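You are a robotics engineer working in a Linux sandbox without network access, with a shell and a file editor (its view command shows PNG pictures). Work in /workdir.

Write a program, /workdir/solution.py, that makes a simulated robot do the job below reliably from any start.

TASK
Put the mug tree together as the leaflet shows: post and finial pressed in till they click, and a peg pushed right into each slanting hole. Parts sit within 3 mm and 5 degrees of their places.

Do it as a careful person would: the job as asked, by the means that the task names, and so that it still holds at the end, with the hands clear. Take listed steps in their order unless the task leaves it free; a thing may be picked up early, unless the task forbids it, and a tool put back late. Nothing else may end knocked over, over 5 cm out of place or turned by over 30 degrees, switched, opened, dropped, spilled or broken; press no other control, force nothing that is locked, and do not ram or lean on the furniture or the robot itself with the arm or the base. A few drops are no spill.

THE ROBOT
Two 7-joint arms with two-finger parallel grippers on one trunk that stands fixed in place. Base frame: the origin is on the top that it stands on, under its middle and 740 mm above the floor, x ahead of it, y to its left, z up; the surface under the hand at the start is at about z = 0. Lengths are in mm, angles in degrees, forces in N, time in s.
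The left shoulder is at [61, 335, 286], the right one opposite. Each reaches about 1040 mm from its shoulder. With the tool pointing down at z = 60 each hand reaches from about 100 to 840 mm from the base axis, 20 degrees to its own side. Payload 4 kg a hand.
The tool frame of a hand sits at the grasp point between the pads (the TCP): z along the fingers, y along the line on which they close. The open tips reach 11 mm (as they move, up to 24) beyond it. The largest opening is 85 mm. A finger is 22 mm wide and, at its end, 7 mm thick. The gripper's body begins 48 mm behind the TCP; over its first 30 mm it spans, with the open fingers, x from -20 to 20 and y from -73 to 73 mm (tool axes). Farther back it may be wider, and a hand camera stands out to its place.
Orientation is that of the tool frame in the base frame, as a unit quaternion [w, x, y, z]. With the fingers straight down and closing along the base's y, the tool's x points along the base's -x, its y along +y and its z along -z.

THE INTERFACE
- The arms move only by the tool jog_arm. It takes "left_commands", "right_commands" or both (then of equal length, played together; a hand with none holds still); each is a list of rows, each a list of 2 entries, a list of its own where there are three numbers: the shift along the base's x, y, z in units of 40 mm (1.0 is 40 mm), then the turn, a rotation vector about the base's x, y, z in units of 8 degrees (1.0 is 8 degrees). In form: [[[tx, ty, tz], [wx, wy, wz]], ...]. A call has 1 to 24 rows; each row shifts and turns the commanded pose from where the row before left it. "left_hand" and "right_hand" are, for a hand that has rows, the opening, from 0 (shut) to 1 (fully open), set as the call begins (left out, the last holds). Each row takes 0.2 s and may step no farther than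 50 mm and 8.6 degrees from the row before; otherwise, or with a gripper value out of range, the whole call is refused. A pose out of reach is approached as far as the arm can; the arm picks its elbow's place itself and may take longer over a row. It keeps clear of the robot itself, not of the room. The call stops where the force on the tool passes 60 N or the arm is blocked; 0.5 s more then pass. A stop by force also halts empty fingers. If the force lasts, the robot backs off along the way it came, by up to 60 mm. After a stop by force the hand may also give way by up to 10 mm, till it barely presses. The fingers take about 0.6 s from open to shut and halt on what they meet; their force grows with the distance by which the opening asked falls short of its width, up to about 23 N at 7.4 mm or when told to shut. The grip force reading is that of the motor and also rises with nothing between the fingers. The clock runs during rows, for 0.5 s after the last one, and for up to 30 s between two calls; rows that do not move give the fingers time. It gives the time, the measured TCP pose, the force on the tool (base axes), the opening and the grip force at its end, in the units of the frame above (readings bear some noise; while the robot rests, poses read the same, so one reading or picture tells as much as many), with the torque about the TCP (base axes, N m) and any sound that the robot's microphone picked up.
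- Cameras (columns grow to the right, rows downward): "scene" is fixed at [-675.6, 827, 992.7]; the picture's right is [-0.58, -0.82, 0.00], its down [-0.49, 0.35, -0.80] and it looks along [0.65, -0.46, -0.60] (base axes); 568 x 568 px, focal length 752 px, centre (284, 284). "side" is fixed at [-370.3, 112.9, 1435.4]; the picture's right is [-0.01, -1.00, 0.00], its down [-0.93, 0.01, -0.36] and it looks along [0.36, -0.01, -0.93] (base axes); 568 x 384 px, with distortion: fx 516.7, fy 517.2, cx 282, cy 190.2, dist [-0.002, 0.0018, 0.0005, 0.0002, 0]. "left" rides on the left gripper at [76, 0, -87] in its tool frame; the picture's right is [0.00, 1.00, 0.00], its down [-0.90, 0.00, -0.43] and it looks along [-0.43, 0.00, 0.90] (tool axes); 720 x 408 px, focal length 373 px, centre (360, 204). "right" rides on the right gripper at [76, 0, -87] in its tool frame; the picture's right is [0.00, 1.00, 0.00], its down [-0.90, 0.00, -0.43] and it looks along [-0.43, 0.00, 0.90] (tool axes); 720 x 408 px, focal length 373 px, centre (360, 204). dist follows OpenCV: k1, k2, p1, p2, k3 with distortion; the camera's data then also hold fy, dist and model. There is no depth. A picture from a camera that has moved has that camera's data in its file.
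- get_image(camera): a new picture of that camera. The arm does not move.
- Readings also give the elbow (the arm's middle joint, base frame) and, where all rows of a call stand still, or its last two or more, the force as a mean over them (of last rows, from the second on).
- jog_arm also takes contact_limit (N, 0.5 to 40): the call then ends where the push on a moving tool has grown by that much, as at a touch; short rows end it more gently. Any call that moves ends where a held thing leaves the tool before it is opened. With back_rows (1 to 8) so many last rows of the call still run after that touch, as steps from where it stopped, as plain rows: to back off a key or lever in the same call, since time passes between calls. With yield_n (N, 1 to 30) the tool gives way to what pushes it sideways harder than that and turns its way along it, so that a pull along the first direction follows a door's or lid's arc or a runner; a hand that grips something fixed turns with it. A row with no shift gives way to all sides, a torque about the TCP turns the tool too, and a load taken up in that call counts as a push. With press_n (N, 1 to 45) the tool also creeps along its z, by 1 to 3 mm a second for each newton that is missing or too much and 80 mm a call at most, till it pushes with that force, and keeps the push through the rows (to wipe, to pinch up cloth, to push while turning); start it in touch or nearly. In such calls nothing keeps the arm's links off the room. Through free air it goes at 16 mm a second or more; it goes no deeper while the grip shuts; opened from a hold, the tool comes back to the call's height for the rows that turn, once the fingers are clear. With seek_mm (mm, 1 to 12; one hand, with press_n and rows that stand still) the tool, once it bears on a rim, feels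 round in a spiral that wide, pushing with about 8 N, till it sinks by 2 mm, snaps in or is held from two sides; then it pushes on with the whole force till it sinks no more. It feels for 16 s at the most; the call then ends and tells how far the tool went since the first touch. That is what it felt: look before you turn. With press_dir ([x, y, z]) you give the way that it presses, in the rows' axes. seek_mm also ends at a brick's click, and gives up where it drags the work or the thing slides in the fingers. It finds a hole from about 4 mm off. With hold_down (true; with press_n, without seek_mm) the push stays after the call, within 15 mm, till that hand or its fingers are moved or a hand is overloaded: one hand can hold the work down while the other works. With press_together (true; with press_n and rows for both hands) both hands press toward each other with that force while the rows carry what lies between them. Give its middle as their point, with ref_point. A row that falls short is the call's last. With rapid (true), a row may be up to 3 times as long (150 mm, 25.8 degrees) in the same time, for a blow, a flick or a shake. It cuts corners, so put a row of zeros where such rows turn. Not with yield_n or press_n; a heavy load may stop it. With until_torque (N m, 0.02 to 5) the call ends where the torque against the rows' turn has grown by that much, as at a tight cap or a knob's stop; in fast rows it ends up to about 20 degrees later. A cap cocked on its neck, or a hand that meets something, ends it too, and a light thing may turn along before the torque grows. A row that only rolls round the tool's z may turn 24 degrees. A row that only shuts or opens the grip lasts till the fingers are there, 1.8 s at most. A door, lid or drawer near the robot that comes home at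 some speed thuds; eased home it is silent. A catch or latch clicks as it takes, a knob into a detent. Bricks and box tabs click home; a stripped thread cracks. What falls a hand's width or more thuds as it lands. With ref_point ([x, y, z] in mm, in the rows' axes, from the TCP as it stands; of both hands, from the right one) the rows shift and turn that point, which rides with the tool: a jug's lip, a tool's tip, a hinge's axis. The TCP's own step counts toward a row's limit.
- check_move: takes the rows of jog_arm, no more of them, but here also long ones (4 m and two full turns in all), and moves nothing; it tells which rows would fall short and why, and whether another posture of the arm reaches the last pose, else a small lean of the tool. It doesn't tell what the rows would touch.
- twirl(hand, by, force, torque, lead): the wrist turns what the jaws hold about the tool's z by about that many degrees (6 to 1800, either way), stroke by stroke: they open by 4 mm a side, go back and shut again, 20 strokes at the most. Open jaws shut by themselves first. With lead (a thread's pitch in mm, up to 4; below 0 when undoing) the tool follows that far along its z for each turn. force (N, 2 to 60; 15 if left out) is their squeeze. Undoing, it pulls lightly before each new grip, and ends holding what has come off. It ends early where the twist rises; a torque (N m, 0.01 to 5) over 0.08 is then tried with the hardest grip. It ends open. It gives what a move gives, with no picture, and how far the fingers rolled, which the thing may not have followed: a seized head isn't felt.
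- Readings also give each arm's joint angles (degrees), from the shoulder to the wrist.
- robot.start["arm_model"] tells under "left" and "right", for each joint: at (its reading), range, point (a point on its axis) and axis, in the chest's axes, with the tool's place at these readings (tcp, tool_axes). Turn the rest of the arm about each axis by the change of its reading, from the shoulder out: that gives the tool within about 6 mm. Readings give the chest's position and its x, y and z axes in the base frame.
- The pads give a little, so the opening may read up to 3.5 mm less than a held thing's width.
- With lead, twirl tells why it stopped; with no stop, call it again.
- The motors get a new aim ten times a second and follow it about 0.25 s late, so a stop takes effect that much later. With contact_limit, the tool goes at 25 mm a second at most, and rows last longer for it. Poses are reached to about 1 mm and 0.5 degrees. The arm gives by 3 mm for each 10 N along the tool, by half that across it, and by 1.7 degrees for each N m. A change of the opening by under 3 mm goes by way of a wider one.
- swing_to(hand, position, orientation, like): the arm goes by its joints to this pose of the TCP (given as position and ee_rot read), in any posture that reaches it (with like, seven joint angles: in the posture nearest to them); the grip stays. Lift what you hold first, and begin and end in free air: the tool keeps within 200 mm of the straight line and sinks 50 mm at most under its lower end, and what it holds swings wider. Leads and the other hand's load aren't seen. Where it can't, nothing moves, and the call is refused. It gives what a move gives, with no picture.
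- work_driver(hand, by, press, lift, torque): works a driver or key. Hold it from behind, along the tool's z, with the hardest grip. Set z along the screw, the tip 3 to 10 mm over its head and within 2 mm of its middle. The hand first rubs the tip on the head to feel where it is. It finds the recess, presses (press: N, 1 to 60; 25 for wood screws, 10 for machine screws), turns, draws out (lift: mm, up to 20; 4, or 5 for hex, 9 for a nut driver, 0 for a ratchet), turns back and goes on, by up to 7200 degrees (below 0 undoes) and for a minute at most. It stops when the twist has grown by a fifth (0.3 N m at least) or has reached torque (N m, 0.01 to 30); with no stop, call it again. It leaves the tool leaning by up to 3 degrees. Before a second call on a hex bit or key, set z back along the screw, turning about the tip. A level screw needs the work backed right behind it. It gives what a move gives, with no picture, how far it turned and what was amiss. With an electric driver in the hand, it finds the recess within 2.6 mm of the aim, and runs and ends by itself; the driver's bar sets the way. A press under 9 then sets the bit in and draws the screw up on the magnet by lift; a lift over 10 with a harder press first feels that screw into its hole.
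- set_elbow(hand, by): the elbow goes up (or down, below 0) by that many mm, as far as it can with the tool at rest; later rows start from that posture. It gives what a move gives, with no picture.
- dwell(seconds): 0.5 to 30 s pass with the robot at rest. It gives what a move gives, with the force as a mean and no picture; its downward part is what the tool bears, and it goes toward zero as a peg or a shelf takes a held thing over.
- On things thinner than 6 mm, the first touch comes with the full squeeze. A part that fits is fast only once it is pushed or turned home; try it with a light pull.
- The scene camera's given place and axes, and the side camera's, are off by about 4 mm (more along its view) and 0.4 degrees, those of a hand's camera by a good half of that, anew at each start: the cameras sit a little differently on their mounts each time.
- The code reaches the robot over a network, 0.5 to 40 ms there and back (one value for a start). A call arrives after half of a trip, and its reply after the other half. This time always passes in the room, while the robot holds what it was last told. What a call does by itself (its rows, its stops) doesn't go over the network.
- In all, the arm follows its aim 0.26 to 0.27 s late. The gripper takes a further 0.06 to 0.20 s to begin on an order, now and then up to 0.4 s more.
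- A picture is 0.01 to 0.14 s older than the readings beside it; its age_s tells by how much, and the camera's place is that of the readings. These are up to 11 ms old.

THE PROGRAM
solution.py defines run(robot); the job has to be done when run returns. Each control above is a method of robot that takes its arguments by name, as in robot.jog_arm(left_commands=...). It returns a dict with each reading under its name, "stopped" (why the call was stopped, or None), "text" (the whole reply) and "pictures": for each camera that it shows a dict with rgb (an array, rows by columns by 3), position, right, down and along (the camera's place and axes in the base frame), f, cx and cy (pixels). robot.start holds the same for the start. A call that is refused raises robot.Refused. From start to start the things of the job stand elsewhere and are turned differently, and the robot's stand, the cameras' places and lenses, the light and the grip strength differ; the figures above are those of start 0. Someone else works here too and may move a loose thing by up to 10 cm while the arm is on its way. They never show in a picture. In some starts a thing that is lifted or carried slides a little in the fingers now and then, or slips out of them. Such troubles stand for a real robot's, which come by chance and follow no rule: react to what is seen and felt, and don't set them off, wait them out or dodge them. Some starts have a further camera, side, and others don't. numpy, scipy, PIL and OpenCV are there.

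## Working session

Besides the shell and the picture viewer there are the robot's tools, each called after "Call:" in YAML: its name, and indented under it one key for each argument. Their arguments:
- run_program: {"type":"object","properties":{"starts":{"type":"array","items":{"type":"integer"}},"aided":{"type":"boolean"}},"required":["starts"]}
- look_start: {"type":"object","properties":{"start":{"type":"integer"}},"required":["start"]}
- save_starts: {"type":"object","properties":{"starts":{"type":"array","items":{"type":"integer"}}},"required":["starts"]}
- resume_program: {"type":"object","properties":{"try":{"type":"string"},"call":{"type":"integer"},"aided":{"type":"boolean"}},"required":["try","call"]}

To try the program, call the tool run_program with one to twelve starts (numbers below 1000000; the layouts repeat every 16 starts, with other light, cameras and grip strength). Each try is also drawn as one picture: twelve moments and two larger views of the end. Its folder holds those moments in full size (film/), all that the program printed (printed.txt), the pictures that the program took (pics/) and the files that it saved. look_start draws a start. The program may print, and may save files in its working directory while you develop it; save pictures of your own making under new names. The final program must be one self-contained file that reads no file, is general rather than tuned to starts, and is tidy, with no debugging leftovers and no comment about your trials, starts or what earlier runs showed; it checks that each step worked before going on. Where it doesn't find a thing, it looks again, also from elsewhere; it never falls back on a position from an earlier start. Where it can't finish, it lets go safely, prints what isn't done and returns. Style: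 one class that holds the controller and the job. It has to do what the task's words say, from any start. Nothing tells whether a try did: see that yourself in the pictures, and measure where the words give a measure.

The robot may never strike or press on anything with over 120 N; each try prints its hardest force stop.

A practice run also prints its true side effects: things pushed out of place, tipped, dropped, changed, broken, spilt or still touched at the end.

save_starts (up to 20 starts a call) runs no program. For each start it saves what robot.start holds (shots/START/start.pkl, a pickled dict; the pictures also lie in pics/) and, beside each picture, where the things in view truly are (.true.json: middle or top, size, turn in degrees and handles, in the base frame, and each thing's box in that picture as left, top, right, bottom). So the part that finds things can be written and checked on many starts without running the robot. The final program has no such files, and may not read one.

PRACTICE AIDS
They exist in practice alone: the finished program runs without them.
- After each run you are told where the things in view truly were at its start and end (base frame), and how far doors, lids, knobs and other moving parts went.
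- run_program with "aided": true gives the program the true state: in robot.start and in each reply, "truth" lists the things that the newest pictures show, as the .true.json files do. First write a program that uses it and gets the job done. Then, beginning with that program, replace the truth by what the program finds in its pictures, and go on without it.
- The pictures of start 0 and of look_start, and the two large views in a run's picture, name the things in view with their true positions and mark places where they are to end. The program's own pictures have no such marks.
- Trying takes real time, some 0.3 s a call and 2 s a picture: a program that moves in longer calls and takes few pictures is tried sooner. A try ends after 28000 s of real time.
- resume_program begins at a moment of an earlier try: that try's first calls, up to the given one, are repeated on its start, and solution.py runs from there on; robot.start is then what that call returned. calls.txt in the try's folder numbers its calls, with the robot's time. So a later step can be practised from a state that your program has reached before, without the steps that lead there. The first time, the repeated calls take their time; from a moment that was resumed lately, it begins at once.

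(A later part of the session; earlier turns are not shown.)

```bash
cd /workdir && cat dev/see.py dev/find.py
```

```text
    # ---------------------------------------------------------------- pictures

    def look(self, hand):
        self.call('dwell', seconds=0.5)
        return self.view(hand, self.robot.get_image(camera=hand)['pictures'][hand])

    def view(self, hand, picture):
        """A hand camera's picture, sorted into kinds of stuff, with how far it sees before it meets the robot."""
        axes = Rotation.from_matrix(np.column_stack([picture['right'], picture['down'], picture['along']]))
        view = dict(hand=hand, given=rigid(axes.as_matrix(), picture['position']), focal=picture['f'],
                    centre=np.array([picture['cx'], picture['cy']]) - 0.5, rgb=picture['rgb'].astype(np.float32))
        smooth = cv2.GaussianBlur(view['rgb'], (0, 0), 0.7) + 2
        tint = np.log(smooth[..., ::2] / smooth[..., 1:2])
        if hand not in self.table_tint:
            cells = self.sample(np.dstack([tint, smooth[..., 1]]), self.project(view, CELLS[20:100, 130:330]))
            cells = cells[cells[..., 2] > 50][:, :2]
            blue = cells[:, 1] - cells[:, 0]
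            self.table_tint[hand] = np.median(cells[blue > np.percentile(blue, 90) - 0.12], axis=0)
        red, blue = np.moveaxis(tint - self.table_tint[hand], 2, 0)
        warm, yellow = red - 0.18, -0.17 - blue
        depth, hue = np.hypot(warm, yellow), np.degrees(np.arctan2(warm, yellow))
        lit = ramp(smooth.max(2), 25, 45)
        view['light'] = smooth.sum(2)
        view['table'] = ramp(np.hypot(red, blue), 0.14, 0.09) * lit
        view['paper'] = ramp(depth, 0.14, 0.09) * ramp(smooth[..., 1], 70, 100)
        view['cherry'] = ramp(depth, 0.25, 0.38) * ramp(abs(hue - 47), 12, 8) * lit
        view['oak'] = ramp(depth, 0.30, 0.38) * ramp(abs(hue - 31), 9, 5) * lit
        view['maple'] = ramp(abs(depth - 0.26), 0.16, 0.10) * ramp(abs(hue - 19), 15, 9) * lit
        fingers = hand_balls(self.opening(hand))
        robot = np.vstack([carry(self.tool(hand), fingers[fingers[:, 2] > -65]), self.arm_balls(hand)[:8],
                           self.arm_balls(self.other(hand), empty=True), *map(self.stand_balls, HANDS),
                           self.balls['mast'], rod((-90, 0, 100), (58, 0, 100), 32)])
        return self.veiled(dict(view, sight=np.full(lit.shape, 5000, np.float32)), robot)

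    def veiled(self, view, balls):
        """The view with its sight cut short where these balls are in the way."""
        balls, size = carry(np.linalg.inv(self.camera(view)), balls), view['sight'].shape[::-1]
        pixels = np.stack(np.meshgrid(*(np.arange(1.5, side, 4) for side in size)), 2)
        balls = balls[balls[:, 2] > -balls[:, 3]].astype(np.float32)
        along = unit(np.insert(pixels - view['centre'], 2, view['focal'], 2)).astype(np.float32) @ balls[:, :3].T
        chord = balls[:, 3] ** 2 - (balls[:, :3] ** 2).sum(1) + along ** 2
        sight = np.where((along > 0) & (chord > 0), along - np.sqrt(abs(chord)), 5000).min(2, initial=5000)
        return dict(view, sight=np.minimum(view['sight'], cv2.resize(sight, size, interpolation=cv2.INTER_NEAREST)))

    def camera(self, view):
        return view['given'] @ self.mount[view['hand']]

    def project(self, view, points):
        local = carry(np.linalg.inv(self.camera(view)), points)
        pixels = view['centre'] + view['focal'] * local[..., :2] / np.maximum(local[..., 2:], 20)
        return np.where(local[..., 2:] > 20, pixels, -99)

    @staticmethod
    def sample(image, pixels):
        flat = np.asarray(pixels, np.float32).reshape(-1, 2)
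        values = cv2.remap(image, np.resize(flat, (len(flat) // 1000 + 1, 1000, 2)), None, cv2.INTER_LINEAR)
        return values.reshape((-1,) + image.shape[2:])[:len(flat)].reshape(pixels.shape[:-1] + image.shape[2:])

    def look_up(self, view, kind, points):
        """How much of a kind of stuff shows at points, and whether the view could show these points at all."""
        pixels = self.project(view, points)
        seen = self.sample(view['sight'], pixels) > np.linalg.norm(points - self.camera(view)[:3, 3], axis=-1)
        return self.sample(view[kind], pixels) * seen, seen

    def edges(self, view, shape, frame, reach):
        """Points of the outline that the view should show, their normals and the pixels at which they were found."""
        edge, is_rim = outline(shape, carry(np.linalg.inv(frame), self.camera(view)[:3, 3]))
        points = carry(frame, edge[:, :3])
        pixels = self.project(view, points)
        normals = unit(edge[:, 3:] @ frame[:3, :3].T @ self.camera(view)[:3, :2])
        keep = np.unique(np.round(pixels / 3) @ (1, 5000), return_index=True)[1]
        keep = keep[self.look_up(view, 'light', points[keep])[1]]
        keep = keep[np.all(abs(pixels[keep] - view['centre']) < view['centre'] - 4, axis=1)]
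        distance = np.linalg.norm(points.mean(0) - self.camera(view)[:3, 3])
        points, pixels, normals, is_rim = points[keep], pixels[keep], normals[keep], is_rim[keep]
        reach = np.clip(reach * view['focal'] / distance, 2, 25)
        offsets = np.arange(-reach - 2, reach + 2.1, 0.5)
        lines, across = pixels[:, None] + offsets[:, None] * normals[:, None], normals[:, None, ::-1] * (1, -1)
        colour = np.mean([self.sample(view['rgb'], lines + side * across) for side in (-0.8, 0, 0.8)], 0)
        wood, light = self.sample(view[shape['wood']], lines), colour.sum(2) + 10
        step = np.linalg.norm(colour[:, 2:] - colour[:, :-2], axis=2)
        darker = ramp(light[:, 8:] / light[:, :-8], 0.75, 0.55)
        other = np.where(is_rim[:, None], darker, np.maximum(darker, 1 - wood[:, 8:]))
        peak = (step[:, 3:-3] >= step[:, 2:-4]) & (step[:, 3:-3] >= step[:, 4:-2])
        score = np.minimum(step[:, 3:-3], 40) * peak * wood[:, :-8] * other * (1 - 0.3 * abs(offsets[4:-4]) / reach)
        best, rows = score.argmax(1), np.arange(len(points))
        before, at, after = (step[rows, best + k] for k in (2, 3, 4))
        offset = offsets[best + 4] + 0.25 * (after - before) / np.maximum(2 * at - before - after, 1e-3)
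        found = score[rows, best] > 4
        return dict(points=points[found], normals=normals[found], at=(pixels + offset[:, None] * normals)[found],
                    rim=is_rim[found], expected=len(points), reach=reach)

    def misses(self, view, part, reach):
        """How far a body's outline is off in a view, and how that changes with the camera's mount and its own pose."""
        mark = self.edges(view, part['shape'], part['frame'], reach)
        between = np.linalg.inv(self.camera(view)) @ part['pivot']
        points, normals = carry(np.linalg.inv(part['pivot']), mark['points']), mark['normals']
        local = carry(between, points)
        plane = local[:, :2] / local[:, 2:]
        pull = np.column_stack([normals, -(plane * normals).sum(1)]) * view['focal'] / local[:, 2:]
        own_pull = pull @ between[:3, :3]
        return dict(mark, miss=((view['centre'] + view['focal'] * plane - mark['at']) * normals).sum(1),
                    by_mount=-np.hstack([pull, np.radians(np.cross(local, pull))]),
                    by_body=np.column_stack([own_pull, np.radians(np.cross(points, own_pull)), np.ones(len(pull))]))

    def fit(self, views, bodies, reaches=(8, 5, 3, 1.5, 0.8), learn=False):
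        """Fit the bodies' outlines to the views, along with the cameras' mounts, looking so many mm for each edge.

        Gives their poses and the share of each outline that was found."""
        size, mounts, fitted = 12 + 7 * len(bodies), dict(self.mount), bodies
        prior = np.diag(np.concatenate([np.zeros(12)] + [np.append(part['doubt'], 0.4) ** -2.0 for part in bodies]))
        prior[:12, :12] = np.linalg.inv(self.mount_doubt)
        state = np.zeros(size)
        for reach in reaches:
            rows, expected = [], np.zeros(len(bodies))
            marks = []  # DEV
            for k, view in [(k, view) for k, part in enumerate(bodies) for view in part.get('views', views)]:
                mark, first = self.misses(view, fitted[k], reach), 6 * HANDS.index(view['hand'])
                jac = np.zeros((len(mark['miss']), size))
                jac[:, first:first + 6], jac[:, 12 + 7 * k:19 + 7 * k] = mark['by_mount'], mark['by_body']
                rows.append((jac, mark['miss'] + state[18 + 7 * k], np.where(mark['rim'], 2, 100 / max(len(jac), 25)),
                             np.full(len(jac), 0.3 * mark['reach'] + 0.3), np.full(len(jac), k)))
                expected[k] += mark['expected']
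                marks.append((view, mark))  # DEV
            jac, miss, trust, scale, owner = map(np.concatenate, zip(*rows))
            change = np.zeros(size)
            for _ in range(4):
                weighted = jac.T * trust / (1 + ((miss + jac @ change) / scale) ** 2) ** 2
                normal = prior + weighted @ jac
                change = -np.linalg.solve(normal, prior @ state + weighted @ miss)
            state += change
            self.mount = {hand: mounts[hand] @ nudge(state[6 * k:6 * k + 6]) for k, hand in enumerate(HANDS)}
            fitted = [displaced(part, state[12 + 7 * k:18 + 7 * k]) for k, part in enumerate(bodies)]
        shares = np.bincount(owner, abs(miss + jac @ change) < 1.2, len(bodies)) / np.maximum(expected, 30)
        self.dbg = dict(marks=marks, miss=miss + jac @ change, state=state, expected=expected, mount=self.mount, sd=np.sqrt(np.diag(np.linalg.inv(normal))))  # DEV
        if learn and shares.min() > 0.5:
            self.mount_doubt = np.linalg.inv(normal)[:12, :12] + np.diag(np.tile([0.25] * 3 + [0.05] * 3, 2) ** 2)
        else:
            self.mount = mounts
        return [part['frame'] for part in fitted], shares

    # ---------------------------------------------------------------- finding things

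    def match(self, views, shape, frames):
        """For each of many poses: how much more of the shape's wood shows inside its outline than around it."""
        heights = np.linspace(0.04, 0.96, 12) * shape['length']
        radii, axes = girth(shape, heights)[:, None], frames[:, None, :3, 2]
        spine = frames[:, None, :3, 3] + heights[:, None] * axes
        ends = frames[:, None, :3, 3] + np.repeat([-5, shape['length'] + 5], 3)[:, None] * axes
        sums = np.zeros((2, 2, len(frames)))
        for view in views:
            side = unit(np.cross(axes, spine - self.camera(view)[:3, 3]))
            inside = np.hstack([spine + way * radii * side for way in (-0.65, 0.65)])
            around = np.hstack([spine + way * (1.15 * radii + 3) * side for way in (-1, 1)] + [ends])
            sums += [np.sum(self.look_up(view, shape['wood'], points), 2) for points in (inside, around)]
        return sums[0, 0] / np.maximum(sums[0, 1], 10) - sums[1, 0] / np.maximum(sums[1, 1], 1)

    def search(self, views, part, widen=1.0, tries=150):
        """The body at the pose that matches best within its doubt, and how well that matches."""
        best = np.zeros(6)
        for scale in np.array([1, 0.5, 0.25]) * widen:
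            changes = np.vstack([best, best + self.random.normal(0, scale, (tries, 6)) * part['doubt']])
            scores = self.match(views, part['shape'], displaced(part, changes)['frame'])
            scores -= 0.02 * np.linalg.norm(changes / part['doubt'], axis=1)
            best = changes[scores.argmax()]
        return displaced(part, best), scores.max()

    def agreement(self, views, kind, height, least=2):
        """For each cell of the map, the share of the views that show this stuff at that height over it."""
        total, count = np.sum([self.look_up(view, kind, CELLS + height * Z) for view in views], 0)
        return total / np.maximum(count, least)

    def find_foot(self, views, ground):
        radius = np.hypot(*np.mgrid[-16:17, -16:17]) * CELL
        disc, ring = radius < 60, abs(radius - 75) < 5
        cherry = self.agreement(views, 'cherry', 12, len(views) / 3)
        score = cv2.filter2D(cherry, -1, disc / disc.sum() - 0.5 * ring / ring.sum()) * ground
        return CELLS.reshape(-1, 3)[score.argmax()] if score.max() > 0.4 else None

    def chart(self, views):
        """Map the walls and the leaflets; gives the heights of all else on the table, and where that may be."""
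        def shown(kind, height):
            return np.any([self.look_up(view, kind, CELLS + height * Z)[0] > 0.7 for view in views], 0)

        def patches(mask, least):
            labels = ndimage.label(ndimage.binary_opening(mask))[0]
            return (np.bincount(labels.ravel())[labels] * CELL ** 2 > least) & (labels > 0)

        self.bare |= patches(shown('table', 0), 20000)
        self.paper |= shown('paper', 0)
        self.boards = self.agreement(views, 'oak', 18) > 0.65
        xs, ys = (np.percentile(values, (0.1, 99.9)) for values in CELLS[self.bare, :2].T)
        self.fence(xs[1], *ys)
        x, y = CELLS[..., 0], CELLS[..., 1]
        table = (x > xs[0] + 10) & (y > ys[0] + 10) & (y < ys[1] - 10)
        leaflets = patches(self.paper & ~self.bare & table & (x > xs[0] + 200) & (x < xs[1] - 20), 8000)
        edge = np.where(leaflets, x, x.max()).min(0)
        plain = (edge == x.max()) | (self.bare & (x == edge - CELL)).any(0)
        edge = ndimage.grey_opening(np.minimum(edge, np.interp(y[0], y[0, plain], edge[plain])), 31)
        behind = np.maximum(x - edge + 1.5 * CELL, 0)
        self.leaflets = np.minimum(behind / np.tan(np.radians(LEAFLET_LEAN)), LEAFLET_HEIGHT)
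        heights = np.full(x.shape, 80.0)
        for height in (60, 40, 20, 0):
            heights[shown('table', height) | shown('paper', height) | (shown('oak', height) & (height > 0))] = height
        ground = table & (behind == 0)
        return ndimage.grey_opening(heights * ground, 2), ground

    def fence(self, front, right, left):
        """Widen the space that is known to be free of walls."""
        self.bounds = np.maximum(self.bounds, (front, -right, left))
        for name, outward, bound in zip(('front', 'right', 'left'), (X, -Y, Y), self.bounds):
            self.solids[name] = -np.append(outward, bound)[None]

    def fence_verges(self):
        """Keep high over the table on both sides of the kit, where other work has rods too thin to be mapped."""
        ys = np.concatenate([self.tree[1, 3] + (-200, 200), *(self.balls[name][:, 1] for name in self.loose)])
        for name, side in OUTWARD.items():
            self.solids[name + ' verge'] = np.array([[0, -side, 0, -max(side * ys) - 180], [0, 0, 1, VERGE_HEIGHT]])

    def set_relief(self, heights):
        """Tabulate the distance from the leaflets and from the low things that are not known by their shapes."""
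        balls = np.vstack([*self.balls.values(), (20, 0, 0, 55)])
        for x, y, _, radius in balls[balls[:, 2] < 80]:
            heights = np.where(np.hypot(CELLS[..., 0] - x, CELLS[..., 1] - y) < radius + 7, 20 * self.boards, heights)
        levels = np.arange(0, LEAFLET_HEIGHT + 3 * CELL, CELL)
        free = levels + CELL / 2 > np.maximum(heights, self.leaflets)[..., None]
        self.relief = (ndimage.distance_transform_edt(free, CELL) - 0.6 * CELL).astype(np.float32)

    def candidates(self, views, shape, ground):
        """Likely poses of parts of a shape that stand or lie on this ground, each with how well it fits."""
        length, thick, inner = shape['length'], shape['profile'][1].max(), ndimage.binary_erosion(ground, iterations=2)
        for height, standing in ((min(0.8 * length, 85), True), (thick, False), (thick + 15, False)):
            wooden = self.agreement(views, shape['wood'], height) > 0.6
            labels, count = ndimage.label(wooden & ground, np.ones((3, 3)))
            for patch in (labels == label + 1 for label in range(count)):
                points, centre = CELLS[patch], CELLS[patch].mean(0)
                if standing:
                    guesses = [body(shape, rigid(at=centre + rise * Z), rigid(at=centre), (4, 4, 0.7, 0.7, 0.7, 0.1))
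                               for rise in ((0.5, 8) if shape is FINIAL else (0.5,))]
                elif len(points) * CELL ** 2 > 0.4 * length * thick and inner[patch].mean() > 0.3:
                    along = np.linalg.svd(points - centre, full_matrices=False)[2][0]
                    pivots = [pose(centre + height * Z, way, Z) for way in (along, -along)]
                    guesses = [body(shape, pivot @ rigid(at=-length / 2 * Z), pivot, (3, 4, length / 12, 6, 4, 0.1))
                               for pivot in pivots]
                else:
                    continue
                for guess, score in (self.search(views, guess, tries=60) for guess in guesses):
                    if score > 0.25:
                        (frame,), (share,) = self.fit(views, [guess], (6, 4, 2))
                        yield share + score / 2 + 0.1 * standing, frame

    def find_parts(self, views, ground):
        """Find the loose parts that are still wanted."""
        ground = ground & (np.linalg.norm(CELLS - self.tree[:3, 3] * (1, 1, 0), axis=2) > 69)
        wanted = [STEPS[step]['shape']['name'] for step in STEPS if step not in self.done]
        for part in [*self.held.values(), *self.loose.values()]:
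            if part['shape']['name'] in wanted:
                wanted.remove(part['shape']['name'])
        found = [(score, shape, frame) for shape in (POST, PEG, FINIAL) if shape['name'] in wanted
                 for score, frame in self.candidates(views, shape, ground)]
        for score, shape, frame in sorted(found, key=lambda entry: -entry[0]):
            balls = carry(frame, shape['balls'])
            known = np.vstack([self.balls[name] for name in ['tree', *self.loose]])
            apart = cdist(balls[:, :3], known[:, :3]) - known[:, 3]
            if score > 0.65 and shape['name'] in wanted and apart.min() > -2 and balls[:, 2].min() > 0:
                wanted.remove(shape['name'])
                self.note(f"{shape['name']} {len(self.loose)}", shape, frame)
        self.square_pegs()
        return not wanted

    def square_pegs(self):
        """Pegs that stand in their board are taken to have an edge along its rows."""
        pegs = [part for part in self.loose.values() if part['shape'] is PEG and part['frame'][2, 2] > 0.95]
        steps = [complex(*(a['frame'] - b['frame'])[:2, 3]) for a, b in itertools.combinations(pegs, 2)]
        along_rows = [step ** 4 for step in steps if abs(np.log(abs(step) / 76)) > 0.2 and abs(step) < 114]
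        if along_rows:
            self.board_turn = np.degrees(np.angle(sum(along_rows))) / 4
        for peg in pegs:
            peg['frame'] = pose(peg['frame'][:3, 3], peg['frame'][:3, 2], bearing(self.board_turn + FACET / 2))

    def forget(self, name):
        self.loose.pop(name, None)
        self.balls.pop(name, None)

    def centre(self, name):
        return carry(self.loose[name]['frame'], self.loose[name]['shape']['length'] / 2 * Z)

    def note(self, name, shape, frame):
        self.loose[name], self.balls[name] = dict(shape=shape, frame=frame), carry(frame, shape['balls'])

    # ---------------------------------------------------------------- the tree

    def hole(self, step, tree=None):
        return (self.tree if tree is None else tree) @ STEPS[step]['hole']

    def seat(self, step, tree=None):
        return self.hole(step, tree) @ rigid(at=-STEPS[step]['depth'] * Z)

    def rest(self, step, share=1.0):
        """The pose in which a step's part comes to rest, or on a share of the way down to it."""
        sag = share * EDGE_SAG * (step in PEG_STEPS)
        return self.seat(step) @ rigid(at=6 * Z) @ rigid(turn(Y, -sag)) @ rigid(at=-6 * Z)

    def filled(self):
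        """The steps whose holes have a part in them, whether it sits well or not."""
        return self.done | (self.loose.keys() & STEPS.keys())

    def trunk(self):
        return TRUNK if 'post' in self.done else FOOT

    def set_tree(self, frame):
        self.tree = frame
        parts = [carry(self.rest(step), STEPS[step]['shape']['balls']) for step in self.done - {'post'}]
        self.balls['tree'] = np.vstack([carry(frame, self.trunk()['balls']), *parts])

    def tree_body(self, tilt=0.1):
        """The tree as it stands, with its open holes."""
        shape = self.trunk()
        for step in set(STEPS if 'post' in self.done else ['post']) - self.filled():
            if not any(self.inside(hand, step) for hand in self.held):
                shape = drilled(shape, [STEPS[step]['hole']], STEPS[step]['radius'])
        upright = pose(self.tree[:3, 3] * (1, 1, 0), Z, self.tree[:3, 0])
        return body(shape, upright, upright, (4, 4, 0.2, tilt, tilt, 3))

    def find_turn(self, views, span):
        """The tree's pose at the turn within a span that shows the most holes or pegs where they belong."""
        angles = np.arange(-span, span + 1, 1.5)
        trees, scores = spun(self.tree, angles), -abs(angles) / 1000
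        for view, step in itertools.product(views, PEG_STEPS):
            holes = self.hole(step, trees)
            mouths, outward = holes[:, :3, 3], unit(holes[:, :3, 2] * (1, 1, 0))
            facing = ramp((unit(self.camera(view)[:3, 3] - mouths) * outward).sum(1), 0.15, 0.4)
            inside = self.look_up(view, 'light', carry(holes, [(0, 0, 0), (0, 3, 0), (0, -3, 0)]))[0]
            around = np.minimum(*(self.look_up(view, 'light', mouths + rise * Z)[0] for rise in (-10, 10)))
            scores += facing * ramp(inside / (around[:, None] + 1), 0.8, 0.4).mean(1) * (inside.min(1) > 0)
            if step in self.filled():
                shanks = carry(holes, [(-0.09 * z, 0, z) for z in (15, 30, 45, 60)])
                scores += self.look_up(view, 'maple', shanks)[0].mean(1) / 2
        if scores.max() < 0.4:
            raise RuntimeError('the holes of the post are not to be seen')
        return trees[ndimage.uniform_filter1d(scores, 3).argmax()]

    def locate_tree(self, views, span=0, learn=False):
        """Fit the tree near where it is thought to be, first looking for its turn within a span of degrees."""
        if span and 'post' in self.done:
            (self.tree,), _ = self.fit(views, [dict(self.tree_body(), shape=TRUNK)], (12, 6, 3))
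            self.tree = self.find_turn(views, span)
        (frame,), (share,) = self.fit(views, [self.tree_body()], learn=learn)
        if share < 0.35:
            raise RuntimeError('the tree is not where it was')
        self.set_tree(frame)

    def past_tree(self, views):
        """The views without what the foot and the post hide."""
        return [self.veiled(view, carry(self.tree, self.trunk()['balls'])) for view in views]

    def in_hole(self, views, step):
        """The pose of the part that is in a step's hole, if one is."""
        seat, lean = self.rest(step), 3 if step in PEG_STEPS else 0.7
        views = self.past_tree(views)
        guess, score = self.search(views, body(STEPS[step]['shape'], seat, seat, (0.5, 0.5, 4, lean, lean, 0.1)))
        (frame,), (share,) = self.fit(views, [guess], (4, 2, 1, 0.7))
        return pose(frame[:3, 3], frame[:3, 2], seat[:3, 0]) if score > 0.25 and share > 0.35 else None

    def short_of(self, step, frame):
        """How far a part is from the bottom of a step's hole."""
        return (frame - self.seat(step))[:3, 3] @ self.seat(step)[:3, 2]

    def aside(self, step, frame):
        """By how many degrees a peg points to the side of its hole's axis."""
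        return np.degrees(frame[:3, 2] @ self.hole(step)[:3, 1])

    def judge(self, step, frame, doubt=0.0):
        """Count a step as done if its part, seen at this pose, sits well; else note the part for touching up."""
        good, on_facet = step in self.done, False
        self.done.discard(step)
        self.forget(step)
        if frame is not None:
            short = self.short_of(step, frame)
            if step in PEG_STEPS:
                sag, aside = SLANT - np.degrees(np.arcsin(frame[2, 2])), self.aside(step, frame)
                good = max(sag + 0.35, np.hypot(sag, min(abs(aside), 0.75 * sag))) < MOST_LEAN + doubt
                on_facet = sag * ramp(short, 11, 1) > EDGE_SAG + 0.5
            if good and short < 1.8:
                self.done.add(step)
            else:
                self.note(step, STEPS[step]['shape'], frame @ rigid(turn(Z, 0 if on_facet else FACET / 2)))
        self.set_tree(self.tree)
```

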